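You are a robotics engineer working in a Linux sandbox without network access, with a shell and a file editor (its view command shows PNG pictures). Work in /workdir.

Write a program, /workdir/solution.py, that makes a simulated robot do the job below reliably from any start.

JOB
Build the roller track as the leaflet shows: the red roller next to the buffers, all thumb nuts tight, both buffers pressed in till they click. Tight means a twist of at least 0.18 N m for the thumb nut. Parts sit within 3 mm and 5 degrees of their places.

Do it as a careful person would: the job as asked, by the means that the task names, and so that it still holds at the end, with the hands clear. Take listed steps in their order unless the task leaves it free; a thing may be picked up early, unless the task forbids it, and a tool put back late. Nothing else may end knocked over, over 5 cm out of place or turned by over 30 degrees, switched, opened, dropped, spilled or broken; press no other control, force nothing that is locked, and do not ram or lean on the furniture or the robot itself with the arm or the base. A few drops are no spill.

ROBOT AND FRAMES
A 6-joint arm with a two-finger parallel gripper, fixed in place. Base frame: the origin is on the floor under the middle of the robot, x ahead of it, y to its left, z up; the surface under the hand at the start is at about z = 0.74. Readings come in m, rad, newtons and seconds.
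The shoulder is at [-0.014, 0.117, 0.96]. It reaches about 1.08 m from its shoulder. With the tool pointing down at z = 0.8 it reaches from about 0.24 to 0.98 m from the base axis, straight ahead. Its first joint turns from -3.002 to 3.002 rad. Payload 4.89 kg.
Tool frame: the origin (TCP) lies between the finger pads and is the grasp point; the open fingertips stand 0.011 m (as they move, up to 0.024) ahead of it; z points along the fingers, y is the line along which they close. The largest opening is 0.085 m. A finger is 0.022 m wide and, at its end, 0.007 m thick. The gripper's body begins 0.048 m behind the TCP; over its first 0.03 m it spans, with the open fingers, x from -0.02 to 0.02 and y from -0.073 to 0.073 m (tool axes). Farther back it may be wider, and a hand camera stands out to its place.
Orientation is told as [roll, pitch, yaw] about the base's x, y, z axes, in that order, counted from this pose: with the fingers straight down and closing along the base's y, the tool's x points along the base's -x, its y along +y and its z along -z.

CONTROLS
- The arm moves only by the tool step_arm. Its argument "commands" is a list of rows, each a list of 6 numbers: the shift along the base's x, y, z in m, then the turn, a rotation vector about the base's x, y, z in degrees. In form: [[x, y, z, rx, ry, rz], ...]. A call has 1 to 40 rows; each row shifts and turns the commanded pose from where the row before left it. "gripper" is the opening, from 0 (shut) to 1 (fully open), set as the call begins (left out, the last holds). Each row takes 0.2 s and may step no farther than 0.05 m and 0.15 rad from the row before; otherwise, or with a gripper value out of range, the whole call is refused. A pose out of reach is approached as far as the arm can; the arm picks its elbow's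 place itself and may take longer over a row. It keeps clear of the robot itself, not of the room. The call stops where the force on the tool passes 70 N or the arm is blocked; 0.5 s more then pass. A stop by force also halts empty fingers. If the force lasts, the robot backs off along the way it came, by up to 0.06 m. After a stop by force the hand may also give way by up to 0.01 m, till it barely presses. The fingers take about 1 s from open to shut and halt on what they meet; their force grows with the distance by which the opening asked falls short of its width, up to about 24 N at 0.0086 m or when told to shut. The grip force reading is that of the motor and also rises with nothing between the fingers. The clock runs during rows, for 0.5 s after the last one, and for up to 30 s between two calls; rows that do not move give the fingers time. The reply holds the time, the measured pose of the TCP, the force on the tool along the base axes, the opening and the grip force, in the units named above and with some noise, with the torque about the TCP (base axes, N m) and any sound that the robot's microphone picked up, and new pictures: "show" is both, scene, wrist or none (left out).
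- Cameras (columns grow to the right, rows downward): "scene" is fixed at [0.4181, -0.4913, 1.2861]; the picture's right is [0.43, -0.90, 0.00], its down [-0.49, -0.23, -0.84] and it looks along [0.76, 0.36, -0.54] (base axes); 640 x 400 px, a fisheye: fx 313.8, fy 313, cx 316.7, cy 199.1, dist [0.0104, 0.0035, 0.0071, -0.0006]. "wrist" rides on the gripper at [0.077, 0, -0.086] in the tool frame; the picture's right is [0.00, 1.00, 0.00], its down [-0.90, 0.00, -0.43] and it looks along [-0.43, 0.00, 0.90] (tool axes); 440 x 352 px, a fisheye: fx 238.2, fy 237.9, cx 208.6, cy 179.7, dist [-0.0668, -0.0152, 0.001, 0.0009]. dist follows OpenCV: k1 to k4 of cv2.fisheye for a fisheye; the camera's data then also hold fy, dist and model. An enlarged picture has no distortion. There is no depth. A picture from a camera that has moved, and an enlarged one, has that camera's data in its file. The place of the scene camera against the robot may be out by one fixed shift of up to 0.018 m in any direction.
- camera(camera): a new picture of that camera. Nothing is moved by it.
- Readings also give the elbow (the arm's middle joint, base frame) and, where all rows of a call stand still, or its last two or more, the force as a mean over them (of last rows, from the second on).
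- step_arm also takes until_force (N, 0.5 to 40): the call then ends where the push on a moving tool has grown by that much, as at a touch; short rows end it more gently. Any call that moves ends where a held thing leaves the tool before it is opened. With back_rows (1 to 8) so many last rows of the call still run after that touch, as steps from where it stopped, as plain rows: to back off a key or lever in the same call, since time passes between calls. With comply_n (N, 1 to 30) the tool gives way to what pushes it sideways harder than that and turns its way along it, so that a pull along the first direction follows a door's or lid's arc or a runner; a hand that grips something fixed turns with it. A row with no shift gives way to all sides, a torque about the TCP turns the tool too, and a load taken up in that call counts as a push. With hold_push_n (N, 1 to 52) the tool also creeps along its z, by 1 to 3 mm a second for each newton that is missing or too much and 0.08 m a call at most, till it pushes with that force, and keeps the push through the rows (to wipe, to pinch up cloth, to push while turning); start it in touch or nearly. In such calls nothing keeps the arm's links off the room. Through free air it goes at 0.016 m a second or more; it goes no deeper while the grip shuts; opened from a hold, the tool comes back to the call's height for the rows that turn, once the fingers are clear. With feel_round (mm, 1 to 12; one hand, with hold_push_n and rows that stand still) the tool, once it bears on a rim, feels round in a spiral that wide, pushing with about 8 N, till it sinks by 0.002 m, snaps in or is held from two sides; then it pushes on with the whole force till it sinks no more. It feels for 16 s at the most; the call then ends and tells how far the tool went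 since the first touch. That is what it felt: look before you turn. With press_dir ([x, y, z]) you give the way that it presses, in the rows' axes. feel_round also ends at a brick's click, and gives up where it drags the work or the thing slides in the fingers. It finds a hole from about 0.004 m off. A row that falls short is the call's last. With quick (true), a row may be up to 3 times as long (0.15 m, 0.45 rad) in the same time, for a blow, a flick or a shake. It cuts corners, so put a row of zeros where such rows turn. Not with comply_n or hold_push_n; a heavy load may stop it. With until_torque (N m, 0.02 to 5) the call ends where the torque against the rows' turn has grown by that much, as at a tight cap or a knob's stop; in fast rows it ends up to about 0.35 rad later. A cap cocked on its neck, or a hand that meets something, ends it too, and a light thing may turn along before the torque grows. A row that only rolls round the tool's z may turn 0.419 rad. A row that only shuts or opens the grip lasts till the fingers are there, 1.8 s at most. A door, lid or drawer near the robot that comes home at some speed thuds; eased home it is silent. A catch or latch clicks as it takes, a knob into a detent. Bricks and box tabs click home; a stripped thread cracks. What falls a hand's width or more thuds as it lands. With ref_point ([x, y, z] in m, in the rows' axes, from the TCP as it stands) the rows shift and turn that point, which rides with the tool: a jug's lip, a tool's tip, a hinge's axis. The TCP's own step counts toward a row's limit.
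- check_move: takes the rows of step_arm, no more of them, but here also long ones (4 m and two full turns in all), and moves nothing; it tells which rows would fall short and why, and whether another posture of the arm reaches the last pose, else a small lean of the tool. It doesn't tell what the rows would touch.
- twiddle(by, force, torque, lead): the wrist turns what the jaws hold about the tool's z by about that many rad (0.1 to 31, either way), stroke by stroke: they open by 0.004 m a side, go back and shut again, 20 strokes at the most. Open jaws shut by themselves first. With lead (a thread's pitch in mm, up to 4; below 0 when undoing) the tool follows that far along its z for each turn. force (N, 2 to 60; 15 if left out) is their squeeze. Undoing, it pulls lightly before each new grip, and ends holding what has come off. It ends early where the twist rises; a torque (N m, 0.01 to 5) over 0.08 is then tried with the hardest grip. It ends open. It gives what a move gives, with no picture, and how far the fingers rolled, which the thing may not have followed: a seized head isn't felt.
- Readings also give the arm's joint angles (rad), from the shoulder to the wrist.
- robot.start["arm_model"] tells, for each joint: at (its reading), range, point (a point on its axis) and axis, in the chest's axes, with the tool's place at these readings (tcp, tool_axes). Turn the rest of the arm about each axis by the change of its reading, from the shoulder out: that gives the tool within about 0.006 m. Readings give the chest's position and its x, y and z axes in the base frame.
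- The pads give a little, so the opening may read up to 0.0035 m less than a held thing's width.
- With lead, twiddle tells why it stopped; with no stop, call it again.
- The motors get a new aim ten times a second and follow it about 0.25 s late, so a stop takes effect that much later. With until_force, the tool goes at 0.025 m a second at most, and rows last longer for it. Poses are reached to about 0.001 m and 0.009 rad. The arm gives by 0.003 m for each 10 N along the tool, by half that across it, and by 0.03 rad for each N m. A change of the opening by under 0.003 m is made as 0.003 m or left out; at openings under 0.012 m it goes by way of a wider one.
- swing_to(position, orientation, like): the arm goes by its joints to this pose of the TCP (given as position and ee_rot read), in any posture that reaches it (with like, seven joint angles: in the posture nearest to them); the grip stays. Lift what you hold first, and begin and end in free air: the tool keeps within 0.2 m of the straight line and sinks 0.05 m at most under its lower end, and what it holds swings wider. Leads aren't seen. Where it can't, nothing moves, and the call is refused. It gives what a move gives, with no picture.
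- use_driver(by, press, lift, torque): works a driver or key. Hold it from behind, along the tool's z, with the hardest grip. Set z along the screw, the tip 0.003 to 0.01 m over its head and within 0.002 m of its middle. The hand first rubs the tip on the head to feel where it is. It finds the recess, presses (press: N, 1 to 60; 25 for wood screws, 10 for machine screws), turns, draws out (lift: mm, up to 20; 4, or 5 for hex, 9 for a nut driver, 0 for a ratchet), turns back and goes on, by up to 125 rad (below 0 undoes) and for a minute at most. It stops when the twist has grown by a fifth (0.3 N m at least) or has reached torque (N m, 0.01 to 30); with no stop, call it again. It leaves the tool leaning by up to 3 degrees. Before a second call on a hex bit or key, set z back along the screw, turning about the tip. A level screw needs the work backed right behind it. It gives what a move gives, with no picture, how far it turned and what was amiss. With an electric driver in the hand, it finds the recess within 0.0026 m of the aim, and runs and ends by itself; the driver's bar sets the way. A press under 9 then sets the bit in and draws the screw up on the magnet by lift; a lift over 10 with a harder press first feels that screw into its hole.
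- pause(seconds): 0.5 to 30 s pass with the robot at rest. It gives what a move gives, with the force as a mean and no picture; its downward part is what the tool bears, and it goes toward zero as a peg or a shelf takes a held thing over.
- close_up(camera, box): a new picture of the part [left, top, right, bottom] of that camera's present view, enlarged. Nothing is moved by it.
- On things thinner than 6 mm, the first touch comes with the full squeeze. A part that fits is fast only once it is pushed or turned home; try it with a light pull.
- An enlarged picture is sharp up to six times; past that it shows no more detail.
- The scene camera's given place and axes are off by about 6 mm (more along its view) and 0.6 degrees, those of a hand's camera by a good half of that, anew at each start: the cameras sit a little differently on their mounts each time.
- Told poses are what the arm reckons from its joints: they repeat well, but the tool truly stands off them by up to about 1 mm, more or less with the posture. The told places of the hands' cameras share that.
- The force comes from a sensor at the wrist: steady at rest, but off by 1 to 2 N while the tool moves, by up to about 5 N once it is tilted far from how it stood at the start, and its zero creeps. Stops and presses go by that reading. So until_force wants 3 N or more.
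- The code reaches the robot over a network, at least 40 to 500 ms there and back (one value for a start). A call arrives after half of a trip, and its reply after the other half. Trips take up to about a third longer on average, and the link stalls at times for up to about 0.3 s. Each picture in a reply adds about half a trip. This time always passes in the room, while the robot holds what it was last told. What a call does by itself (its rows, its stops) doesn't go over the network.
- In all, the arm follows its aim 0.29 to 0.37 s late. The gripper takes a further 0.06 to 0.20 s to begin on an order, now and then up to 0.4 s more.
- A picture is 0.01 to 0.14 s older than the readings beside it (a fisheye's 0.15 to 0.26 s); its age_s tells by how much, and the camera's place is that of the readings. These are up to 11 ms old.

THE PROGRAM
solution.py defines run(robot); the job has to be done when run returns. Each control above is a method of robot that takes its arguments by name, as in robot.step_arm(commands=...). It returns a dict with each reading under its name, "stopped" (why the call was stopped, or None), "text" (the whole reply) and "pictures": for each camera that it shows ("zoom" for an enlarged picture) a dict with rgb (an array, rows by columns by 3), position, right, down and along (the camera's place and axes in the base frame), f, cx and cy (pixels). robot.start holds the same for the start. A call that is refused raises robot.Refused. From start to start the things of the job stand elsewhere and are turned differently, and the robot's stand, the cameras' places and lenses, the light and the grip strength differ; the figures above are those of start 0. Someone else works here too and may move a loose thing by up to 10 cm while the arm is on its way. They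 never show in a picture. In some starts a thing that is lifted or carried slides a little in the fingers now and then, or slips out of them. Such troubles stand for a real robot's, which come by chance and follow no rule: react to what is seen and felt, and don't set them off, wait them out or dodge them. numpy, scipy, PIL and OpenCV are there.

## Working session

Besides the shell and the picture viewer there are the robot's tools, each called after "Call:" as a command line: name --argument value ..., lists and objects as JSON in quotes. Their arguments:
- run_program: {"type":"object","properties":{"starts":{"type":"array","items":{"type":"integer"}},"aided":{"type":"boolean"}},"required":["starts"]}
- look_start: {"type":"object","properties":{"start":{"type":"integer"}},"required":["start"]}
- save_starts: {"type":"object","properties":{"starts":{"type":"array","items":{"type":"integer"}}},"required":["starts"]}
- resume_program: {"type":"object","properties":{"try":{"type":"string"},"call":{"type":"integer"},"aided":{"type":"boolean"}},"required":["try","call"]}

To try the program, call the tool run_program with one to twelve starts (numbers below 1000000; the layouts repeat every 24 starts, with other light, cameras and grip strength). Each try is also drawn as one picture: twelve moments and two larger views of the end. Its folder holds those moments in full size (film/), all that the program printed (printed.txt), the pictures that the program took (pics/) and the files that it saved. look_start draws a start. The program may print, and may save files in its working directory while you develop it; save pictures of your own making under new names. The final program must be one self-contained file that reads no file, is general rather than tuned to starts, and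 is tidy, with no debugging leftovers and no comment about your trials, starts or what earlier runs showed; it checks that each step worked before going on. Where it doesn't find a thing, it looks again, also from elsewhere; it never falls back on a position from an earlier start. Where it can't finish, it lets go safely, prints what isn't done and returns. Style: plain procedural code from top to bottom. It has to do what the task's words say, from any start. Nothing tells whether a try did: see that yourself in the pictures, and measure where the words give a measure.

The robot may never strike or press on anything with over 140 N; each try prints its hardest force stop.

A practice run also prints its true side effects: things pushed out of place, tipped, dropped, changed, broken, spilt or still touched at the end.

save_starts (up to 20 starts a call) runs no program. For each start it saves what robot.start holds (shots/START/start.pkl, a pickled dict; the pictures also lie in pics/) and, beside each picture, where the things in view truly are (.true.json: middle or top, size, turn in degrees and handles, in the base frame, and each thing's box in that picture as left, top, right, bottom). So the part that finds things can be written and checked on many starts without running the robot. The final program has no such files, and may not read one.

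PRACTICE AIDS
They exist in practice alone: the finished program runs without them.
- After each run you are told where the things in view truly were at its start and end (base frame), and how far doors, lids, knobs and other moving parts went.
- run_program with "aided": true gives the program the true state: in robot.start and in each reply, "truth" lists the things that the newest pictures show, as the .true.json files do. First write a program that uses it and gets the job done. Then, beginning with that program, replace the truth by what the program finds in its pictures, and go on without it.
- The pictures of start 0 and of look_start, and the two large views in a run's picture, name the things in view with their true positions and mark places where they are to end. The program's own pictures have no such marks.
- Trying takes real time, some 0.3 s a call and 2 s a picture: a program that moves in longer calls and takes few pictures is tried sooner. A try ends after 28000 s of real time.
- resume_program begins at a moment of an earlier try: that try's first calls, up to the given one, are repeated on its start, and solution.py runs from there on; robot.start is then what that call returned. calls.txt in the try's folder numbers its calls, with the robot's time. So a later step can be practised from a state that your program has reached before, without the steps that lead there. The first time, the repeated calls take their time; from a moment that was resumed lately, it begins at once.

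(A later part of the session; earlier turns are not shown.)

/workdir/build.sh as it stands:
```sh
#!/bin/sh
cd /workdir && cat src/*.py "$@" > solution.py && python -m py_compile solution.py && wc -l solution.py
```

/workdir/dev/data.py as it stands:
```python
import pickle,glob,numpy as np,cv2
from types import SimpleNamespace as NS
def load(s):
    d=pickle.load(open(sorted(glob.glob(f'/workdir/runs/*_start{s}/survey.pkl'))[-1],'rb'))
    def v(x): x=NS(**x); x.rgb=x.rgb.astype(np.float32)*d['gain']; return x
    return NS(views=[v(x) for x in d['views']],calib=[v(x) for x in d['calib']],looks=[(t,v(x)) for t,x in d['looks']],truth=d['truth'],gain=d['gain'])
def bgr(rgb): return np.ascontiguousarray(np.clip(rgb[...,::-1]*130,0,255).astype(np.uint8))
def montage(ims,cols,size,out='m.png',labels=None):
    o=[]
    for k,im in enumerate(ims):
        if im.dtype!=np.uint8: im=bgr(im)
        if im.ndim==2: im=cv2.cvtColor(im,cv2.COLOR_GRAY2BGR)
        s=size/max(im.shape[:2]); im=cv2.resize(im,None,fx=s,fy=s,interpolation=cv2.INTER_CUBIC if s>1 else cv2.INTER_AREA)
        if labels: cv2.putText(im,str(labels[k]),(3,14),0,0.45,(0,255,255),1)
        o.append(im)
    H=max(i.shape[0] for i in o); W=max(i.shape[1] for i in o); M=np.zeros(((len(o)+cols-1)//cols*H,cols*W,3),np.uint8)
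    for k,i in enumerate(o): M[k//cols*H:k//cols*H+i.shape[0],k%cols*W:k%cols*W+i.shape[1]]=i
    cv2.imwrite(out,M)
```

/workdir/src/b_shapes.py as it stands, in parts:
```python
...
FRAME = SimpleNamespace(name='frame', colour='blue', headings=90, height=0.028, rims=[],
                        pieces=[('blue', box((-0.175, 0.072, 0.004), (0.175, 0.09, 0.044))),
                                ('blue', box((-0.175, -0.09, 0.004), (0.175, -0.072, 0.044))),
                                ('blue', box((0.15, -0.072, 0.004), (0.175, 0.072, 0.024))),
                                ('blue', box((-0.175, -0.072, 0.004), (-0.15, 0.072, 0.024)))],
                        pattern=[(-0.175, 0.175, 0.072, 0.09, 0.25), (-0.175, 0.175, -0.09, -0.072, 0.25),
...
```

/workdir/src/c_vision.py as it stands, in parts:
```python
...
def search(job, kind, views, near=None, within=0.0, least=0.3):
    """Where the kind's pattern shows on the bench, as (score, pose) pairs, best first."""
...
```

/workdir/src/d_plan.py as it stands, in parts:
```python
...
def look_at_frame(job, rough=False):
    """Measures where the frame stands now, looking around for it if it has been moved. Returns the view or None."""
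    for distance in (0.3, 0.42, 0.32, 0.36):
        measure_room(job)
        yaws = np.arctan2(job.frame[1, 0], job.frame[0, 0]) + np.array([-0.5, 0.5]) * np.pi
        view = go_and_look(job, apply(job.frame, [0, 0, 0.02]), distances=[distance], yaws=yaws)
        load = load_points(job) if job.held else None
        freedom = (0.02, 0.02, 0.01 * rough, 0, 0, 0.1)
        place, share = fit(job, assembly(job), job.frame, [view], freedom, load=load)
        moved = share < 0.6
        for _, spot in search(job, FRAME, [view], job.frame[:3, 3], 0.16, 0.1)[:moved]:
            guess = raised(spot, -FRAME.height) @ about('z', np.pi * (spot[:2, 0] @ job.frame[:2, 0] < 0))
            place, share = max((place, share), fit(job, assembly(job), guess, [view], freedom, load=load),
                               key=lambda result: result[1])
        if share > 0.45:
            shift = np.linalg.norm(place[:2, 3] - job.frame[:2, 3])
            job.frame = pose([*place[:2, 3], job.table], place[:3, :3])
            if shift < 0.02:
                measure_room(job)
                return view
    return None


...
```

```bash
cd /workdir && cat src/e_job.py
```

```text
# ---------------------------------------------------------------- picking up and putting down

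def grip(width, opening, depth, tilt=0, along=0.0, yaw=0, lean=0, cost=0.0, final=False):
    """A way to hold a part that lies flat: the tool's pose in its axes, the fingers' lowest corner depth under them."""
    tilt, yaw, lean = np.radians([tilt, yaw, lean])
    aside = 0.005 * np.clip(tilt / 0.78, -1, 1)
    bite = (depth - (0.011 - abs(aside)) * abs(np.sin(tilt)) - (opening / 2 + 0.0065) * abs(np.sin(lean))) / np.cos(tilt)
    tool = hand_pose((along, 0, 0), yaw, tilt) @ about('x', lean) @ pose((-aside, 0, bite - finger_tip(width)))
    return SimpleNamespace(tool=tool, width=width, opening=opening, cost=cost, final=final)


def grips_for(kind):
    """The ways to hold a part, and the turns that leave it looking the same. Only final grips serve for fitting it."""
    tilts = (15, -15, 28, -28, 38, -38, 45, -45, 51, -51)
    if kind is BUFFER:
        grips = [grip(0.02, opening, 0.008, -60, along, cost=cost + abs(along + 0.008) * 60, final=True)
                 for opening, cost in ((0.034, 0), (0.027, 0.4)) for along in (-0.008, -0.004)]
        for tilt in (0, *tilts):
            cost = 1.5 + abs(tilt) / 60
            grips += [grip(0.02, opening, 0.008, tilt, along, yaw, cost=cost + extra + abs(along) * 40)
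                      for yaw in (0, 180) for opening, extra in ((0.034, 0), (0.027, 0.4)) for along in (0, -0.012, 0.012)]
            grips += [grip(0.02, 0.052, 0.008, tilt, 0, yaw, cost=cost + 0.8) for yaw in (25, -25, 155, -155)]
            grips += [grip(0.057, 0.072, 0.008, tilt, 0.006, yaw, cost=cost + 1.2 + abs(abs(yaw) - 90) / 20)
                      for yaw in (90, -90, 78, -78, 102, -102)]
        return grips, [about('x', angle) for angle in np.radians(np.arange(0, 360, 15))]
    if kind is NUT:
        grips = [grip(0.0255, opening, 0.0055, tilt, cost=extra + (1.5 + abs(tilt) / 60 if tilt else 0), final=not tilt)
                 for tilt in (0, *tilts) for opening, extra in ((0.04, 0), (0.033, 0.4))]
        return grips, [about('z', angle) for angle in np.radians(np.arange(0, 360, 15))]
    if kind is RAIL:
        grips = [grip(0.018, opening, 0.0055, 0, along, 0, lean, extra + abs(along) * 25 + abs(lean) / 12, final=True)
                 for along in (0, -0.05, 0.05) for lean in (0, 5, -5, 10, -10)
                 for opening, extra in ((0.032, 0), (0.025, 0.4))]
        grips += [grip(0.018, 0.03, 0.0055, tilt, along, cost=3 + abs(tilt) / 60 + abs(along) * 10)
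                  for tilt in (0, *tilts[:6]) for along in (0, -0.04, 0.04, -0.08, 0.08)]
    else:
        grips = [grip(0.03, opening, depth, tilt, along, cost=extra + abs(along) * 40 + 2.5 * bool(tilt), final=not tilt)
                 for opening, depth, extra in ((0.045, 0.011, 0), (0.038, 0.011, 0.5), (0.038, 0.006, 0.9))
                 for along in (0, -0.015, 0.015, -0.03, 0.03) for tilt in (0, *tilts[:6])]
    return grips, [np.eye(4), about('z', np.pi)]


def plan_grasp(job, part):
    """The best grip for a part where it lies, and the part's pose turned to suit it."""
    measure_room(job, ignore=apply(part.place, corners(part.kind)))
    grips, turns = grips_for(part.kind)
    best = (np.inf, None, None)
    for hold in sorted(grips, key=lambda hold: hold.cost):
        pieces = hand_pieces(hold.opening)
        for turn in turns if hold.cost < best[0] else []:
            tool = part.place @ turn @ hold.tool
            if abs(tool[2, 1]) < 0.2 and tool[2, 2] < -0.45 and posture(job, raised(tool, 0.05)).spare > 0:
                cost = hold.cost + crowding(job, tool, pieces) + 0.03 * abs(posture(job, tool).angles[3])
                cost += 2 * sum(np.abs(tool - miss).max() < 0.006 + 0.1 * (np.abs(tool - miss)[:3, 3].max() < 0.006)
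                                for miss in job.misses)
                best = min(best, (cost, hold, part.place @ turn), key=lambda choice: choice[0])
    return best[1:]


def descend(job, goal, force=6.0):
    """Lowers the tool to a pose in stages, each making up for the lag of the last, and stops at a touch."""
    for height, step in ((0.014, 0.005), (0.007, 0.003), (0.0, 0.002)):
        if job.tool[2, 3] > goal[2, 3] + height + 0.002 or not height:
            stopped = move(job, [raised(goal, height)], step, until_force=force)
            if stopped:
                return stopped
    return None


def release(job, opening):
    """Opens the fingers and takes the hand up and away."""
    set_opening(job, opening)
    job.held = None
    move(job, [raised(job.tool, 0.05)], 0.02)


def still_held(job):
    """Whether the fingers still have their part; if not, it will be looked for under them."""
    if job.held and abs(job.width - job.held.width) > 0.004:
        job.leads[job.held.kind.name].insert(0, np.r_[job.tool[:2, 3], job.table + job.held.kind.height])
        job.held = None
        set_opening(job, 0.04)
    return job.held is not None


def pick(job, part):
    """Takes a part up, after a last look from close by. Returns whether it is in the hand."""
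    kind = part.kind
    hold, place = plan_grasp(job, part)
    if hold is None:
        return False
    job.leads[kind.name].insert(0, place[:3, 3])
    set_opening(job, hold.opening)
    measure_room(job)
    travel(job, raised(place @ hold.tool, 0.05))
    freedom = np.minimum(part.freedom, (0.004, 0.004, 0.002, 0, 0.02, 0.03))
    place, share = fit(job, kind, place, [zoom(job, apply(place, corners(kind)))], freedom, 0.005)
    if share < 0.4:
        return False
    tool = place @ hold.tool
    if descend(job, tool):
        short = job.tool[2, 3] - tool[2, 3]
        move(job, [raised(job.tool, 0.0015)])
        if short > 0.003:
            job.misses.append(tool)
            move(job, [raised(tool, 0.05)])
            return False
    in_hand = inverse(job.tool) @ place
    set_opening(job, 0)
    if not hold.width - 0.003 < job.width < hold.width + 0.002:
        job.misses.append(tool)
        release(job, hold.opening)
        return False
    job.leads[kind.name].pop(0)
    squared = inverse(hold.tool)
    if hold.final:
        squared = pose([in_hand[0, 3], 0, in_hand[2, 3]], Rotation.from_rotvec(
            as_vector(in_hand @ pose(turn=FINGERS_DOWN))[3:] * [0, 1, 0]).as_matrix() @ FINGERS_DOWN)
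    job.held = SimpleNamespace(kind=kind, place=squared, width=job.width, opening=hold.opening, final=hold.final)
    move(job, [raised(job.tool, 0.05)], 0.012)
    return still_held(job)


def put_down(job):
    """Lays the held part on a free spot of the mat where it can be taken up again with a final grip."""
    held = job.held
    measure_room(job)
    final = next(hold for hold in grips_for(held.kind)[0] if hold.final)
    height = -corners(held.kind)[:, 2].min()
    spots = map_points(job.table + height)[::12, ::12].reshape(-1, 3)
    radii = np.linalg.norm(spots[:, :2] - job.shoulder[:2], axis=1)
    costs = 2 * np.abs(radii - 0.62) + np.linalg.norm(spots - job.tool[:3, 3], axis=1)
    costs += 40 * np.maximum(0.08 - room_at(job, spots, height), 0)
    costs += 5 * np.array([on_frame(job, spot) for spot in spots]) + 5 * ~job.bench[::12, ::12].ravel()
    pieces, again = hand_pieces(held.opening), hand_pieces(final.opening)
    outline_points = apply(inverse(held.place), load_points(job))
    best = (np.inf, None)
    for i in np.argsort(costs)[:60]:
        for yaw in np.radians(np.arange(0, 360, 20)) if costs[i] < best[0] else []:
            place = pose(spots[i]) @ about('z', yaw)
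            tool = place @ inverse(held.place)
            cost = costs[i] + crowding(job, raised(tool, 0.004), pieces)
            cost += 100 * max(0.04 - room_at(job, apply(place, outline_points), 1).min(), 0)
            cost += min(crowding(job, place @ final.tool, again), 3 + 20 * (held.kind is BUFFER))
            best = min(best, (cost, place), key=lambda choice: choice[0])
    tool = best[1] @ inverse(held.place)
    travel(job, raised(tool, 0.05))
    if still_held(job):
        descend(job, raised(tool, -0.006), 4.0)
        move(job, [raised(job.tool, 0.0012)])
        release(job, held.opening)
        job.leads[held.kind.name].insert(0, best[1][:3, 3])


# ---------------------------------------------------------------- fitting the parts

def measure_load(job):
    """Looks how the part sits in the fingers now. Returns whether it was made out."""
    held = job.held
    points = load_points(job)
    view = zoom(job, apply(job.tool, points[points[:, 0] > -0.03]))
    guess = job.tool @ held.place
    place, share = fit(job, held.kind, guess, [view], (0.003, 0.0003, 0.001, 0, 0.01, 0.003), 0.004)
    if share > 0.5:
        held.place = inverse(job.tool) @ place
    return share > 0.5


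def hover(job, step, height):
    """Brings the held part over its seat and measures both there. Returns the tool's pose for seating it, or None."""
    held = job.held
    measure_room(job)
    pieces = hand_pieces(job.width + 0.008)
    choices = []
    for turn in grips_for(step.kind)[1]:
        tool = job.frame @ step.seat @ turn @ inverse(held.place)
        arm = posture(job, tool)
        cost = crowding(job, tool, pieces) + 0.05 * abs(arm.angles[3] - posture(job, job.tool).angles[3])
        choices.append((cost + 10 * (arm.spare < 0.03), len(choices), step.seat @ turn))
    seat = min(choices)[2]
    travel(job, raised(job.frame @ seat @ inverse(held.place), height + 0.025))
    for _ in range(2):
        if not still_held(job):
            return None
        move(job, [raised(job.frame @ seat @ inverse(held.place), height)], 0.01, until_force=8.0)
        place, share = fit(job, assembly(job), job.frame, [snap(job)], (0.001, 0.001, 0, 0, 0, 0.004), 0.003,
                           load=load_points(job))
        if share > 0.4:
            job.frame = place
            if not still_held(job) or not measure_load(job):
                return None
            return job.frame @ seat @ inverse(held.place)
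        move(job, [raised(job.tool, 0.03)])
        if not look_at_frame(job):
            return None
        travel(job, raised(job.frame @ seat @ inverse(held.place), height + 0.025))
    return None


def lower_home(job, step, height, feel=0):
    """Lowers the held part into its seat; with feel, it feels round for the hole. Returns whether it went home."""
    for _ in range(3):
        tool = hover(job, step, height)
        if tool is None:
            return False
        descend(job, raised(tool, -0.004))
        if feel and job.tool[2, 3] > tool[2, 3] + 0.002:
            note(job, job.robot.step_arm(commands=[STILL] * 3, hold_push_n=8, feel_round=feel, press_dir=[0, 0, -1]))
        if still_held(job) and abs(job.tool[2, 3] - tool[2, 3]) < 0.0025:
            return True
        move(job, [raised(job.tool, height + 0.02)], 0.012)
        if not still_held(job) or not look_at_frame(job):
            return False
    return False


def fit_roller(job, step):
    if lower_home(job, step, 0.03):
        release(job, 0.039)
        return True
    return False


def fit_rail(job, step):
    if lower_home(job, step, 0.04):
        release(job, 0.027)
        return True
    return False


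def fit_nut(job, step):
    started = SimpleNamespace(kind=NUT, seat=raised(step.seat, 0.0055))
    if not lower_home(job, started, 0.025, feel=3):
        return False
    job.held = None
    tight = False
    for _ in range(6):
        reply = note(job, job.robot.twiddle(by=31, force=15, torque=0.26, lead=1.0))
        tight = 'rose to the torque' in reply['text']
        if tight or 'nothing' in reply['text']:
            break
    release(job, 0.04)
    return tight


def fit_buffer(job, step):
    tool = hover(job, step, 0.025)
    if tool is None:
        return False
    descend(job, raised(tool, -0.004))
    print('buffer stop', (job.tool - tool)[:3, 3].round(4))
    for force in (10, 15):
        move(job, [raised(job.tool, -0.015)], 0.001, until_force=force)
        print('buffer push', (job.tool - tool)[:3, 3].round(4))
    release(job, 0.03)
    return True


def check_seat(job, step):
    """Looks at the frame, and whether the step's part sits in its place."""
    view = look_at_frame(job)
    if view is None:
        return False
    seat = job.frame @ step.seat
    kind = step.kind
    freedom = (0.005, 0.005, 0.005, 0, 0.05, 0.05)
    place, share = fit(job, kind, seat, [zoom(job, apply(seat, corners(kind)))], freedom, 0.004)
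    return share > 0.4 and np.linalg.norm((place - seat)[:3, 3]) < 0.004


def list_steps():
    """The leaflet's steps in their order, each with its part's pose in the frame's axes."""
    steps = [(STEEL_ROLLER if x < SLOT_X[-1] else RED_ROLLER, fit_roller, pose((x, 0, SLOT_Z), (0, 0, np.pi / 2)))
             for x in SLOT_X]
    steps += [(RAIL, fit_rail, pose((0, y, RAIL_Z))) for y in (-STUD_Y, STUD_Y)]
    steps += [(NUT, fit_nut, pose((x, y, RAIL_Z + 0.016))) for y in (-STUD_Y, STUD_Y) for x in (-STUD_X, STUD_X)]
    steps += [(BUFFER, fit_buffer, pose((SOCKET_X, y, SOCKET_Z + 0.0228), (0, np.pi / 2, 0)))
              for y in (-SOCKET_Y, SOCKET_Y)]
    return [SimpleNamespace(kind=kind, fit=fit_part, seat=seat, done=False) for kind, fit_part, seat in steps]


def do_step(job, step):
    """Finds a part, fits it and checks it, trying again as long as that makes sense."""
    job.misses = []
    for _ in range(8):
        part = find_part(job, step.kind)
        if part is None:
            return
        if not pick(job, part):
            continue
        if job.held.final and step.fit(job, step):
            step.done = True
            step.done = check_seat(job, step)
            if step.done:
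                return
            job.leads[step.kind.name].insert(0, (job.frame @ step.seat)[:3, 3])
        elif still_held(job):
            put_down(job)


def begin(robot):
    start = robot.start
    job = SimpleNamespace(robot=robot, shoulder=np.add(start['chest position'], start['arm_model']['point'][0]),
                          table=0.74, mount=np.eye(4), gain=None, held=None, frame=None, leaflet=None, surveys=0,
                          bench=np.zeros(MAP_SHAPE, bool), heights=np.zeros(MAP_SHAPE), steps=list_steps())
    note(job, start)
    job.lens = snap(job)
    measure_room(job)
    return job


def run(robot):
    job = begin(robot)
    if find_frame(job):
        for step in job.steps:
            do_step(job, step)
            if not step.done:
                break
    move(job, [raised(job.tool, 0.02)])
    missing = [step.kind.name for step in job.steps if not step.done]
    print('Not done: ' + ', '.join(missing) if missing else 'The roller track is built.')
```

```bash
cd /workdir && python - <<'E'
import re
p='src/d_plan.py'; s=open(p).read()
s=s.replace("""        moved = share < 0.6
        for _, spot in search(job, FRAME, [view], job.frame[:3, 3], 0.16, 0.1)[:moved]:
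""","""        spots = search(job, FRAME, [view], job.frame[:3, 3], 0.16, 0.1) if share < 0.6 else []
        for _, spot in spots[:1]:
""")
open(p,'w').write(s)
E
./build.sh dev/hook.py
```

```text
1168 solution.py
```

Call:
run_program --starts '[0]'

```text
start 0: the program ran to its end; ended at 1470 s after 643 calls; force stops 0; side effects: none; picture: runs/017_start0/film.png
truly, at the start (base frame, m): track frame middle [0.567, -0.148, 0.775], turned 88.0 degrees; steel roller middle [0.538, 0.294, 0.766], turned -87.0 degrees; steel roller middle [0.665, 0.14, 0.755], turned -88.0 degrees; steel roller middle [0.548, -0.422, 0.766], turned -55.0 degrees; steel roller middle [0.582, -0.471, 0.766], turned -55.0 degrees; steel roller middle [0.616, -0.521, 0.766], turned -55.0 degrees; red roller middle [0.541, 0.234, 0.766], turned -87.0 degrees; guide rail middle [0.712, -0.127, 0.748], turned -84.0 degrees; guide rail middle [0.792, -0.214, 0.748], turned -91.0 degrees; thumb nut middle [0.683, 0.062, 0.748], turned -62.0 degrees; thumb nut middle [0.923, 0.233, 0.748], turned -17.0 degrees; thumb nut middle [0.782, 0.228, 0.748], turned 23.0 degrees; thumb nut middle [0.716, 0.277, 0.748], turned 157.0 degrees; rubber buffer middle [0.748, -0.411, 0.75], turned 172.0 degrees; rubber buffer middle [0.934, -0.456, 0.75], turned -22.0 degrees; red lead middle [0.548, 0.529, 0.743]
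truly, at the end (base frame, m): track frame middle [0.567, -0.148, 0.775], turned 88.0 degrees; steel roller middle [0.564, -0.223, 0.776], turned 88.0 degrees; steel roller middle [0.567, -0.173, 0.776], turned -92.0 degrees; steel roller middle [0.568, -0.123, 0.776], turned -92.0 degrees; steel roller middle [0.563, -0.273, 0.776], turned 88.0 degrees; steel roller middle [0.568, -0.073, 0.776], turned -92.0 degrees; red roller middle [0.571, -0.024, 0.776], turned -92.0 degrees; guide rail middle [0.648, -0.15, 0.792], turned -92.0 degrees; guide rail middle [0.39, -0.49, 0.748], turned -60.0 degrees; thumb nut middle [0.683, 0.062, 0.748], turned -62.0 degrees; thumb nut middle [0.923, 0.233, 0.748], turned -17.0 degrees; thumb nut middle [0.782, 0.228, 0.748], turned 23.0 degrees; thumb nut middle [0.716, 0.277, 0.748], turned 157.0 degrees; rubber buffer middle [0.748, -0.411, 0.75], turned 172.0 degrees; rubber buffer middle [0.934, -0.456, 0.75], turned -22.0 degrees; roller cradle middle [0.582, -0.471, 0.755], turned -55.0 degrees
truly, parts that move: label remover bottle trigger turns from 0 (shut) to 20 (open) degrees: -0 at the start, -0 to -0 on the way, -0 at the end; paper lid turns from 0 (shut) to 100 (open) degrees: -0 at the start, -0 to -0 on the way, -0 at the end
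Not done: guide rail, thumb nut, thumb nut, thumb nut, thumb nut, buffer, buffer
```

```bash
cd /workdir; wc runs/017_start0/log.txt; cut -c1-230 runs/017_start0/log.txt | head -150
```

```text
  289  4753 28260 runs/017_start0/log.txt
  39.3 c24   search leaflet 12 0.85@0.932,-0.090
  39.3 c24  survey None
  39.3 c24   search frame 12 0.94@0.568,-0.150
  58.8 c26   fit 0 look_at_frame assembly share 0.85 moved [-2.05  0.57 -4.5   0.   -0.    0.59] at [ 566.86 -152.03  735.5 ]
  81.6 c36   fit 1 calibrate frame share 0.72 moved [ 4.69 -0.67 -0.04 -0.   -0.   -0.4 ] at [ 567.64 -147.36  739.96] mount [ 5.53  1.82 -4.67 -0.05 -0.19  0.28]
  81.6 c36   fit 2 calibrate frame share 0.71 moved [-0.01 -0.01 -0.08 -0.   -0.   -0.  ] at [ 567.64 -147.37  739.88] mount [ 5.56  1.92 -4.6  -0.03 -0.2   0.29]
  81.6 c36   search leaflet 12 0.87@0.932,-0.085
  81.6 c36  find_frame True
  81.6 c36   search steel roller 12 0.87@0.667,0.140 0.80@0.583,-0.470 0.80@0.618,-0.520 0.78@0.547,-0.422 0.73@0.542,0.298 0.46@0.807,0.800 0.45@0.850,-0.232 0.43@0.845,0.063
  96.3 c38   search steel roller 1 0.81@0.540,0.295
 102.1 c42   fit 3 identify steel roller share 0.47 moved [-0.91 -0.63  3.4  -0.   -0.25 -1.96] at [539.3  294.39 765.28]
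 102.1 c42   fit 4 identify steel roller share 0.47 moved [  1.42   0.58 -24.6   -0.    -0.26  -1.97] at [539.31 294.39 765.28]
 106.8 c44   search steel roller 1 0.85@0.665,0.140
 112.8 c48   fit 5 identify steel roller share 0.33 moved [ 1.48  0.35 -5.38 -0.    0.58  2.23] at [666.66 140.4  756.5 ]
 112.8 c48   fit 6 identify steel roller share 0.33 moved [  4.06   1.03 -33.37  -0.     0.57   2.23] at [666.67 140.4  756.51]
 119.0 c50   search steel roller 1 0.92@0.618,-0.522 0.90@0.583,-0.472 0.88@0.547,-0.422
 125.0 c54   fit 7 identify steel roller share 0.37 moved [ 1.49 -0.47  4.47  0.   -0.21 -0.52] at [ 549.14 -422.16  766.35]
 125.0 c54   fit 8 identify steel roller share 0.36 moved [  2.15  -3.25 -23.51   0.    -0.19  -0.5 ] at [ 549.16 -422.19  766.37]
 128.6 c56   search steel roller 1 0.92@0.620,-0.520 0.89@0.550,-0.417 0.88@0.585,-0.467
 134.7 c60   fit 9 identify steel roller share 0.44 moved [-3.37 -1.92  4.72  0.   -0.34 -0.52] at [ 583.49 -471.14  766.6 ]
 134.7 c60   fit 10 identify steel roller share 0.55 moved [ -2.7   -4.39 -23.24   0.01  -0.47  -0.67] at [ 583.4  -470.99  766.64]
 134.7 c60   grasp cost 1.10 crowd 29.56 open 38 final True tilt 0 r 0.704 spare 0.225 [-15.     0.    12.65   0.     0.     0.  ]
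 144.0 c63   fit 11 pick steel roller share 0.91 moved [-0.91  1.14  0.52 -0.    0.79  0.61] at [ 581.99 -470.57  767.16]
 151.5 c66   descend False off [ 0.24 -0.48  0.9 ] [ 0.18 -0.1  -0.12]
 155.6 c68  pick steel roller True 0.0296
 170.1 c72   fit 12 hover assembly share 0.70 moved [-0.44  0.65  0.    0.   -0.    0.01] at [ 566.99 -147.79  739.88]
 170.1 c73   fit 13 measure_load steel roller share 0.89 moved [-0.87  0.8  -0.83  0.   -0.35 -0.12] at [ 564.52 -272.66  804.86]
 177.6 c76    reply stopped in row 5: the force on the tool changed by as much as was asked; the commanded pose now lies on the row's line, as far along as the tool got {} [] [0.5777, -0.2723, 0.7905] [0.8, -0.5, 0.6] 0.0296
 177.6 c76   descend True off [0.5  0.05 4.15] [-0.23 -0.14  0.02]
 177.6 c76  lower_home True
 183.8 c80   fit 14 look_at_frame assembly share 0.89 moved [ 0.45 -0.35  0.   -0.   -0.    0.03] at [ 567.35 -147.35  739.88]
 183.8 c81   fit 15 check_seat steel roller share 0.94 moved [0.02 0.53 1.11 0.   0.37 0.12] at [ 563.47 -272.82  776.99]
 183.8 c81  check_seat True
 183.8 c81 STEP steel roller True
 190.0 c83   search steel roller 1 0.82@0.615,-0.520 0.77@0.545,-0.420
 196.2 c87   fit 16 identify steel roller share 0.35 moved [ 1.99 -2.05  4.57 -0.   -0.25 -0.16] at [ 617.94 -520.67  766.45]
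 196.2 c87   fit 17 identify steel roller share 0.43 moved [  1.91  -4.32 -20.49   0.     2.41  -0.51] at [ 617.28 -520.66  769.39]
 207.2 c89   search steel roller 1 0.44@0.818,0.745
 209.8 c91   search steel roller 1 0.43@0.812,0.763 0.41@0.845,0.763
 219.3 c95   fit 18 identify steel roller share 0.32 moved [-0.39 -4.71  6.36 -0.   -0.45  0.22] at [818.41 763.61 768.24]
 219.3 c95   fit 19 identify steel roller share 0.26 moved [-13.42   7.95  10.74  -0.    -0.51   0.22] at [788.97 729.51 800.62]
 227.5 c97   search steel roller 1 0.55@0.848,-0.232 0.49@0.967,-0.307 0.41@0.850,-0.100
 232.4 c101   fit 20 identify steel roller share 0.41 moved [ 2.49 -7.83 -7.43 -0.   -6.49 -2.16] at [ 855.56 -229.59  754.45]
 232.4 c101   fit 21 identify steel roller share 0.41 moved [ -1.64 -14.19 -35.38   0.    -6.46  -2.17] at [ 855.55 -229.58  754.5 ]
 237.0 c103   search steel roller 1 0.59@0.845,0.058 0.44@0.895,0.118
 242.1 c107   fit 22 identify steel roller share 0.43 moved [  1.04  -5.84 -17.59   0.    -0.43   6.28] at [851.44  58.16 744.29]
 242.1 c107   fit 23 identify steel roller share 0.44 moved [  3.55 -12.99 -45.46   0.04  -0.31   6.28] at [851.42  58.17 744.42]
 285.4 c132   search leaflet 13 0.85@0.935,-0.085
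 285.4 c132  survey None
 285.4 c132   search steel roller 13 0.86@0.667,0.140 0.84@0.620,-0.517 0.77@0.550,-0.420 0.71@0.542,0.300 0.69@0.570,-0.275 0.47@0.850,-0.232 0.47@0.843,0.058 0.43@0.733,0.563
 299.3 c134   search steel roller 1 0.71@0.540,0.298
 304.8 c138   fit 24 identify steel roller share 0.96 moved [-2.   -2.54  6.03  0.    0.55  3.02] at [538.53 294.87 767.91]
 304.8 c138   fit 25 identify steel roller share 0.96 moved [  5.49  -3.86 -21.96   0.     0.54   3.01] at [538.53 294.87 767.92]
 304.8 c138   grasp cost 1.50 crowd 14.09 open 38 final True tilt 1 r 0.562 spare 0.240 [-15.     0.    17.65   0.     0.     0.  ]
 311.4 c141   fit 26 pick steel roller share 0.91 moved [ 0.28 -0.45 -0.95 -0.   -0.24  0.06] at [538.82 294.44 766.96]
 319.1 c144   descend False off [-0.04  0.07  0.31] [0.13 0.38 0.38]
 323.1 c146  pick steel roller True 0.0296
 332.6 c149   fit 27 hover assembly share 0.72 moved [-0.48  0.58  0.    0.    0.   -0.03] at [ 566.76 -147.81  739.88]
 332.6 c150   fit 28 measure_load steel roller share 0.85 moved [-0.86  0.74 -0.82  0.   -0.37 -0.1 ] at [ 565.78 -222.85  805.34]
 340.0 c153    reply stopped in row 4: the force on the tool changed by as much as was asked; the commanded pose now lies on the row's line, as far along as the tool got {} [] [0.5784, -0.2225, 0.7952] [-0.1, 0.5, 0.2] 0.0296
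 340.0 c153   descend True off [-0.07 -0.05  4.45] [-0.   -0.24  0.11]
 340.0 c153  lower_home True
 345.8 c157   fit 29 look_at_frame assembly share 0.87 moved [ 0.26 -0.58 -0.   -0.   -0.    0.03] at [ 567.34 -147.56  739.88]
 345.8 c158   fit 30 check_seat steel roller share 0.97 moved [0.67 0.68 0.67 0.   0.08 0.14] at [ 564.34 -223.19  776.55]
 345.8 c158  check_seat True
 345.8 c158 STEP steel roller True
 352.2 c160   search steel roller 1 0.87@0.667,0.143
 358.2 c164   fit 31 identify steel roller share 0.54 moved [-1.16 -2.05 -5.19 -0.    0.55  2.23] at [666.53 140.5  756.69]
 358.2 c164   fit 32 identify steel roller share 0.54 moved [  1.53  -1.3  -33.2   -0.     0.58   2.23] at [666.54 140.5  756.68]
 358.2 c164   grasp cost 0.00 crowd 0.00 open 45 final True tilt 1 r 0.623 spare 0.303 [ 0.    0.   12.65  0.    0.    0.  ]
 364.9 c167   fit 33 pick steel roller share 0.84 moved [-0.45  0.11 -0.85 -0.   -0.21 -0.  ] at [666.07 140.59 755.84]
 372.6 c170   descend False off [-0.24  0.21 -0.39] [0.35 0.12 0.16]
 376.7 c172  pick steel roller True 0.03
 382.3 c175   fit 34 hover assembly share 0.72 moved [-0.18 -0.13  0.   -0.   -0.   -0.11] at [ 567.46 -147.75  739.88]
 382.3 c176   fit 35 measure_load steel roller share 0.81 moved [-1.14  0.08 -2.87  0.   -1.64 -0.24] at [ 565.45 -172.76  802.77]
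 390.0 c179   descend False off [-0.18  0.16  1.92] [0.23 0.07 0.09]
 390.0 c179  lower_home True
 396.1 c183   fit 36 look_at_frame assembly share 0.83 moved [-0.06  0.51  0.   -0.   -0.   -0.04] at [ 566.95 -147.8   739.88]
 396.1 c184   fit 37 check_seat steel roller share 0.96 moved [-1.31 -0.91  0.74  0.   -0.36  0.02] at [ 567.45 -171.91  776.62]
 396.1 c184  check_seat True
 396.1 c184 STEP steel roller True
 400.6 c186   search steel roller 1 0.91@0.620,-0.520 0.85@0.550,-0.420
 405.4 c190   fit 38 identify steel roller share 0.85 moved [-1.39  0.62  6.48 -0.   -0.92  0.  ] at [ 548.85 -420.72  768.36]
 405.4 c190   fit 39 identify steel roller share 0.84 moved [ -0.96  -7.08 -21.52  -0.    -0.93   0.01] at [ 548.84 -420.72  768.36]
 405.4 c190   grasp cost 0.50 crowd 17.16 open 38 final True tilt 1 r 0.645 spare 0.282 [ 0.    0.   12.65  0.    0.    0.  ]
 413.5 c193   fit 40 pick steel roller share 0.90 moved [-1.06 -0.04 -1.59 -0.    1.16 -0.05] at [ 548.02 -421.34  766.76]
 421.2 c196   descend False off [0.44 0.61 0.39] [ 0.4   0.16 -0.05]
 425.2 c198  pick steel roller True 0.0296
 432.0 c201   fit 41 hover assembly share 0.62 moved [ 0.73 -0.69  0.    0.   -0.    0.01] at [ 567.66 -147.09  739.88]
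 432.0 c202   fit 42 measure_load steel roller share 0.73 moved [ 0.68  0.37 -1.53  0.   -0.3  -0.14] at [ 568.73 -122.09  805.02]
 439.6 c205    reply stopped in row 5: the force on the tool changed by as much as was asked; the commanded pose now lies on the row's line, as far along as the tool got {} [] [0.5693, -0.123, 0.7901] [0.2, 0.4, 1.4] 0.0296
 439.6 c205   descend True off [ 0.72 -0.53  3.64] [ 0.12 -0.35 -0.09]
 439.6 c205  lower_home True
 446.4 c209   fit 43 look_at_frame assembly share 0.76 moved [-0.96  0.47  0.   -0.   -0.   -0.06] at [ 567.16 -148.03  739.88]
 446.4 c210   fit 44 check_seat steel roller share 0.94 moved [-0.86 -0.95  0.07  0.    0.37  0.14] at [ 568.91 -122.12  775.95]
 446.4 c210  check_seat True
 446.4 c210 STEP steel roller True
 451.4 c212   search steel roller 1 0.91@0.618,-0.520
 456.3 c216   fit 45 identify steel roller share 0.90 moved [ 0.48  0.81  5.63 -0.   -0.55 -0.04] at [ 617.74 -519.52  767.51]
 456.3 c216   fit 46 identify steel roller share 0.90 moved [  0.4   -6.88 -22.33  -0.    -0.57  -0.03] at [ 617.74 -519.51  767.55]
 456.3 c216   grasp cost 3.40 crowd 12.02 open 38 final False tilt 29 r 0.762 spare 0.180 [ 7.11  0.   20.05  0.   28.    0.  ]
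 464.1 c219   fit 47 pick steel roller share 0.97 moved [ 1.9   0.89 -0.69  0.   -0.54 -0.01] at [ 616.7  -521.34  766.81]
 471.8 c222   descend False off [-0.06  0.41  0.04] [-0.05 -0.11 -0.13]
 475.7 c224  pick steel roller True 0.0296
 493.7 c229    reply stopped in row 3: the force on the tool changed by as much as was asked; the commanded pose now lies on the row's line, as far along as the tool got {} [] [0.3917, -0.5133, 0.7761] [1.0, 0.4, 0.4] 0.0296
 493.7 c229   descend True off [ 0.46 -0.3   7.17] [0.2  0.02 0.06]
 499.4 c232  put_down None
 503.9 c234   search steel roller 1 0.82@0.387,-0.520
 510.0 c238   fit 48 identify steel roller share 0.46 moved [ 0.9  -3.07 -8.17  0.    0.13 -0.5 ] at [ 390.78 -519.82  753.7 ]
 510.0 c238   fit 49 identify steel roller share 0.41 moved [ -1.22  -4.82 -36.18   0.     0.12  -0.5 ] at [ 390.77 -519.82  753.7 ]
 516.2 c240   search steel roller 1 0.66@0.852,-0.110 0.45@0.855,-0.235
 522.1 c244   fit 50 identify steel roller share 0.33 moved [  2.    -1.78 -42.29   0.02   1.46   1.01] at [ 856.99 -233.07  719.59]
 522.1 c244   fit 51 identify steel roller share 0.35 moved [  1.7   -4.56 -70.34  -0.     0.15   1.14] at [ 856.96 -232.47  719.54]
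 527.9 c246   search steel roller 1 0.51@0.843,0.063 0.45@0.892,0.135 0.45@0.973,0.078 0.44@0.850,-0.080
 533.6 c250   fit 52 identify steel roller share 0.24 moved [ -0.09  -6.63 -34.84  -0.02 -12.65   3.53] at [849.3   61.86 727.03]
 533.6 c250   fit 53 identify steel roller share 0.30 moved [  -1.3   -16.12 -118.28   -0.04   -5.18    6.46] at [855.84  59.37 671.6 ]
 540.4 c252   search steel roller 1 0.57@0.762,0.443 0.54@0.845,0.608 0.46@0.777,0.523
 545.2 c254   search steel roller 1 0.57@0.735,0.555 0.49@0.735,0.415 0.48@0.845,0.608 0.48@0.755,0.533 0.45@0.895,0.570 0.41@0.762,0.448
 550.2 c258   fit 54 identify steel roller share 0.12 moved [ -1.96  -2.27   4.92  -0.02 -19.28  -4.79] at [753.68 530.65 766.8 ]
 550.2 c258   fit 55 identify steel roller share 0.14 moved [ -9.63   2.44  -1.84   0.   -13.86  -4.3 ] at [742.31 523.8  788.04]
 560.2 c260   search steel roller 1 0.43@0.820,0.745
 562.8 c262   search steel roller 1 0.43@0.812,0.763 0.41@0.845,0.763
 567.4 c266   fit 56 identify steel roller share 0.26 moved [-3.01  3.96  6.69 -0.    6.05 -5.04] at [810.28 760.67 768.57]
 567.4 c266   fit 57 identify steel roller share 0.27 moved [-12.61  19.17  26.23  -0.01   6.39  -7.06] at [770.66 734.54 816.11]
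 619.2 c292   search leaflet 13 0.86@0.932,-0.085
 619.2 c292  survey None
 619.2 c292   search steel roller 13 0.79@0.387,-0.522 0.65@0.575,-0.122 0.65@0.575,-0.172 0.65@0.570,-0.225 0.65@0.570,-0.275 0.45@0.850,-0.232 0.42@0.843,0.063 0.37@0.845,0.608
 632.0 c294   search steel roller 1 0.88@0.387,-0.520
 636.4 c298   fit 58 identify steel roller share 0.89 moved [ 2.74 -2.63 -7.   -0.    0.03 -0.51] at [ 391.32 -518.53  754.88]
 636.4 c298   fit 59 identify steel roller share 0.89 moved [ -6.03 -14.96 -34.99  -0.     0.03  -0.5 ] at [ 391.32 -518.53  754.89]
 636.4 c298   grasp cost 0.00 crowd 0.00 open 45 final True tilt 0 r 0.615 spare 0.303 [ 0.    0.   12.65  0.    0.    0.  ]
 643.5 c301   fit 60 pick steel roller share 0.93 moved [ 1.23  0.03  0.32 -0.    0.22  0.  ] at [ 391.12 -519.74  755.19]
 651.2 c304   descend False off [-0.42 -0.02 -0.35] [ 0.    0.39 -0.01]
 656.0 c306  pick steel roller True 0.0293
 665.5 c309   fit 61 hover assembly share 0.69 moved [ 0.75 -0.45  0.    0.   -0.    0.08] at [ 567.64 -147.3   739.88]
 665.5 c310   fit 62 measure_load steel roller share 0.73 moved [ 1.81  0.33 -0.69  0.   -0.2  -0.23] at [571.55 -72.9  804.8 ]
 672.9 c313    reply stopped in row 5: the force on the tool changed by as much as was asked; the commanded pose now lies on the row's line, as far along as the tool got {} [] [0.5682, -0.0729, 0.7891] [0.7, -0.2, 3.1] 0.0293
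 672.9 c313   descend True off [-0.22 -0.29  4.21] [-0.   -0.07  0.07]
 672.9 c313  lower_home True
 680.7 c317   fit 63 look_at_frame assembly share 0.76 moved [-0.35  0.7   0.   -0.   -0.    0.04] at [ 566.93 -147.62  739.88]
 680.7 c318   fit 64 check_seat steel roller share 0.92 moved [-0.03 -0.97  0.4  -0.    0.49 -0.23] at [569.41 -71.69 776.28]
 680.7 c318  check_seat True
 680.7 c318 STEP steel roller True
 680.7 c318   search red roller 13 0.94@0.545,0.235
 687.2 c320   search red roller 1 0.95@0.545,0.235
 692.6 c324   fit 65 identify red roller share 0.95 moved [-3.37  0.73  5.09 -0.    0.29 -1.92] at [542.12 235.29 766.97]
 692.6 c324   fit 66 identify red roller share 0.95 moved [  3.91  -1.96 -22.92  -0.     0.3   -1.92] at [542.12 235.28 766.96]
 692.6 c324   grasp cost 0.50 crowd 23.81 open 38 final True tilt 0 r 0.536 spare 0.225 [ 0.    0.   12.65  0.    0.    0.  ]
 699.0 c327   fit 67 pick red roller share 0.90 moved [-0.02 -0.39 -0.8  -0.   -0.28  0.01] at [542.12 234.9  766.17]
 706.7 c330   descend False off [ 0.18 -0.5  -0.02] [ 0.28  0.45 -0.  ]
```

View /workdir/runs/017_start0/film.png

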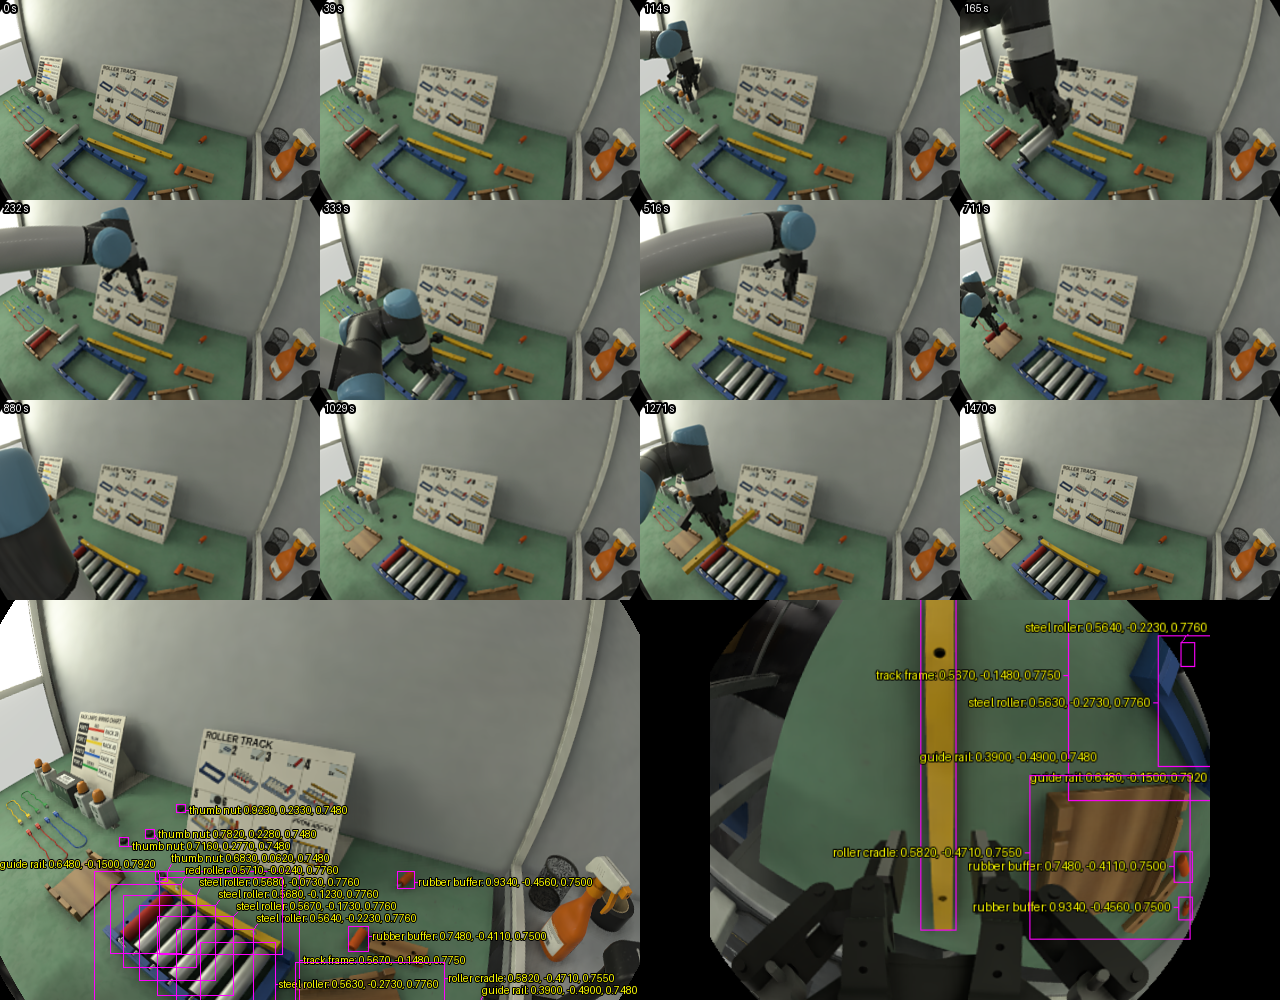

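```bash
cd /workdir && cut -c1-200 runs/017_start0/log.txt | sed -n 151,215p; ls runs/017_start0/pics | wc -l; du -sh runs/017_start0; df -h . | tail -1; head -5 runs/017_start0/calls.txt | cut -c1-200; cat dev/lib.py
```

```text
 710.7 c332  pick red roller True 0.0296
 716.1 c335   fit 68 hover assembly share 0.75 moved [-0.06 -0.61 -0.    0.   -0.   -0.01] at [ 567.54 -147.7   739.88]
 716.1 c336   fit 69 measure_load red roller share 0.83 moved [ 0.23  0.77  0.37  0.    0.01 -0.13] at [571.31 -21.3  805.84]
 723.6 c339    reply stopped in row 5: the force on the tool changed by as much as was asked; the commanded pose now lies on the row's line, as far along as the tool got {} [] [0.5715, -0.0237, 0.789]
 723.6 c339   descend True off [ 0.02 -0.16  4.86] [-0.12 -0.15  0.06]
 723.6 c339  lower_home True
 729.7 c343   fit 70 look_at_frame assembly share 0.72 moved [-0.    0.54  0.   -0.   -0.   -0.02] at [ 567.   -147.68  739.88]
 729.7 c344   fit 71 check_seat red roller share 0.91 moved [-0.22 -0.24  1.61  0.   -0.15  0.14] at [571.31 -22.52 777.49]
 729.7 c344  check_seat True
 729.7 c344 STEP red roller True
 729.7 c344   search guide rail 13 0.95@0.713,-0.125 0.92@0.792,-0.212
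 736.9 c346   search guide rail 1 0.98@0.713,-0.127 0.95@0.792,-0.215
 742.3 c350   fit 72 identify guide rail share 0.68 moved [ 1.81 -1.37  0.   -0.    0.   -0.34] at [ 713.68 -125.56  747.88]
 742.3 c350   grasp cost 0.42 crowd 2.66 open 32 final True tilt 5 r 0.666 spare 0.238 [ 0.    1.81 20.69 -5.    0.    0.  ]
 748.7 c353   fit 73 pick guide rail share 0.74 moved [ 0.78 -1.29  0.    0.   -0.   -0.06] at [ 712.47 -126.46  747.88]
 756.4 c356   descend False off [-0.08  0.48  0.23] [-0.02 -0.   -0.  ]
 760.4 c358  pick guide rail True 0.0184
 764.9 c361   fit 74 hover assembly share 0.63 moved [ 0.   -0.9  -0.   -0.   -0.    0.05] at [ 567.9  -147.71  739.88]
 764.9 c362   fit 75 measure_load guide rail share 0.94 moved [ 0.3   0.5   0.25  0.    0.12 -0.17] at [ 648.21 -151.14  832.25]
 772.9 c365    reply stopped in row 4: the force on the tool changed by as much as was asked; the commanded pose now lies on the row's line, as far along as the tool got {} [] [0.6483, -0.1493, 0.8133
 772.9 c365   descend True off [-0.09  0.13  4.68] [-0.   -0.28 -0.14]
 772.9 c365  lower_home True
 780.4 c369   fit 76 look_at_frame assembly share 0.83 moved [-0.37  0.47  0.   -0.   -0.   -0.03] at [ 567.42 -148.06  739.88]
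 780.4 c370   fit 77 check_seat guide rail share 0.79 moved [-0.24 -0.55  1.08  0.   -0.2   0.05] at [ 648.92 -150.94  792.96]
 780.4 c370  check_seat True
 780.4 c370 STEP guide rail True
 786.0 c372   search guide rail 1 0.95@0.792,-0.215
 792.3 c376   fit 78 identify guide rail share 0.72 moved [ 2.16 -0.45 -0.   -0.   -0.    0.43] at [ 793.   -212.85  747.88]
 792.3 c376   grasp cost 0.42 crowd 0.02 open 32 final True tilt 5 r 0.763 spare 0.185 [ 0.   -1.81 20.69  5.    0.    0.  ]
 801.1 c379   fit 79 pick guide rail share 0.74 moved [ 0.63  0.    0.    0.   -0.    0.01] at [ 793.   -213.49  747.88]
 808.7 c382   descend False off [-0.09 -0.25  0.53] [-0.5   0.11  0.11]
 812.8 c384  pick guide rail True 0.0184
 820.4 c387   fit 80 hover assembly share 0.00 moved [ 0.  0.  0. -0.  0.  0.] at [ 567.42 -148.06  739.88]
 827.5 c390   fit 81 look_at_frame assembly share 0.72 moved [ 0.16  0.52  0.    0.   -0.    0.01] at [ 566.9  -147.89  739.88]
 836.6 c393   fit 82 hover assembly share 0.00 moved [0. 0. 0. 0. 0. 0.] at [ 566.9  -147.89  739.88]
 843.6 c396   fit 83 look_at_frame assembly share 0.71 moved [ 0.25 -0.62  0.    0.   -0.   -0.06] at [ 567.53 -147.65  739.88]
 850.3 c397  lower_home False
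 863.9 c401    reply stopped in row 3: the force on the tool changed by as much as was asked; the commanded pose now lies on the row's line, as far along as the tool got {} [] [0.3903, -0.4303, 0.7696
 863.9 c401   descend True off [ 0.18 -0.08  6.42] [-0.17  0.    0.1 ]
 869.1 c404  put_down None
 871.3 c406   search guide rail 1 0.96@0.392,-0.432
 877.0 c410   fit 84 identify guide rail share 0.91 moved [ 1.93 -0.16  0.    0.   -0.   -0.28] at [ 391.67 -430.75  747.88]
 877.0 c410   grasp cost 0.00 crowd 0.00 open 32 final True tilt 0 r 0.544 spare 0.230 [ 0.    0.   18.81  0.    0.    0.  ]
 883.7 c413   fit 85 pick guide rail share 0.74 moved [-0.7   0.07  0.   -0.    0.   -0.16] at [ 391.38 -430.1   747.88]
 891.2 c416   descend False off [-0.08  0.3   0.11] [ 0.11 -0.   -0.06]
 895.6 c418  pick guide rail True 0.0181
 904.8 c421   fit 86 hover assembly share 0.00 moved [ 0.  0.  0.  0. -0. -0.] at [ 567.53 -147.65  739.88]
 911.6 c424   fit 87 look_at_frame assembly share 0.73 moved [-0.17  0.53  0.    0.   -0.    0.02] at [ 566.99 -147.8   739.88]
 920.8 c427   fit 88 hover assembly share 0.00 moved [ 0.   -0.96  0.   -0.   -0.   -0.03] at [ 567.95 -147.83  739.88]
 927.9 c430   fit 89 look_at_frame assembly share 0.72 moved [ 0.19  0.25  0.    0.   -0.    0.02] at [ 566.74 -147.6   739.88]
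 934.7 c431  lower_home False
 948.3 c435    reply stopped in row 3: the force on the tool changed by as much as was asked; the commanded pose now lies on the row's line, as far along as the tool got {} [] [0.3897, -0.4897, 0.7671
 948.3 c435   descend True off [-0.15  0.04  6.3 ] [-0.11  0.   -0.01]
 953.6 c438  put_down None
 955.7 c440   search guide rail 1 0.94@0.392,-0.490
 961.4 c444   fit 90 identify guide rail share 0.91 moved [ 0.51  1.28  0.    0.   -0.   -0.04] at [ 391.13 -490.2   747.88]
 961.4 c444   grasp cost 0.00 crowd 0.00 open 32 final True tilt 0 r 0.592 spare 0.279 [ 0.    0.   18.81  0.    0.    0.  ]
 968.2 c447   fit 91 pick guide rail share 0.73 moved [-0.44 -0.07  0.   -0.    0.   -0.16] at [ 390.86 -489.85  747.88]
 976.0 c450   descend False off [ 0.14 -0.05  0.11] [-0.4   0.29 -0.1 ]
 980.1 c452  pick guide rail True 0.0181
 989.3 c455   fit 92 hover assembly share 0.00 moved [ 0.  0.  0. -0. -0. -0.] at [ 566.74 -147.6   739.88]
 996.3 c458   fit 93 look_at_frame assembly share 0.73 moved [-0.13 -0.32  0.    0.   -0.    0.3 ] at [ 567.05 -147.74  739.88]
1005.3 c461   fit 94 hover assembly share 0.00 moved [ 0.  0.  0.  0. -0. -0.] at [ 567.05 -147.74  739.88]
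1012.4 c464   fit 95 look_at_frame assembly share 0.74 moved [ 0.15 -0.2   0.    0.    0.   -0.36] at [ 567.25 -147.6   739.88]
1019.1 c465  lower_home False
476
55M	runs/017_start0
/dev/vda        252G  2.0G   80G   3% /
1 0.3 s camera
2 1.2 s camera
3 4.6 s step_arm
4 5.2 s camera
5 7.9 s step_arm
import sys,glob; sys.path.insert(0,'/workdir/dev')
from data import *
exec(''.join(open(f).read() for f in sorted(glob.glob('/workdir/src/*.py'))))
np.set_printoptions(precision=2,suppress=True,linewidth=220)
def loadjob(s):
    D=load(s)
    for v in D.views+D.calib+[v for t,v in D.looks]: v.opening=0.085; v.rgb=cv2.GaussianBlur(v.rgb,(0,0),0.6)
    job=NS(mount=np.eye(4),table=0.74,shoulder=np.array([0.06,0,0.96]),lens=D.views[0],gain=D.gain,bench=np.ones(MAP_SHAPE,bool))
    return job,D
def draw(job,kind,place,view,reach=0.0015,scale=2):
    im=cv2.resize(bgr(view.rgb),None,fx=scale,fy=scale,interpolation=cv2.INTER_CUBIC); clear=clear_pixels(job,view)
    for c in cv2.findContours(cv2.resize((clear<0.5).astype(np.uint8),None,fx=scale,fy=scale),cv2.RETR_LIST,cv2.CHAIN_APPROX_NONE)[0]: cv2.polylines(im,[c],True,(255,0,255))
    rows=measure_edges(job,kind,place,view,clear,reach)
    if len(rows):
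      for r,u in zip(rows,project(job,view,apply(place,rows[:,:3]))):
        cv2.circle(im,tuple(np.rint((u+.5)*scale-.5).astype(int).tolist()),1,(255,0,0) if np.isnan(r[6]) else (0,255,255) if abs(r[6])<0.0005+.5*r[7] else (0,0,255),-1)
    return im
def vec(m): v=as_vector(m); return np.r_[v[:3]*1e3,np.degrees(v[3:])]
```

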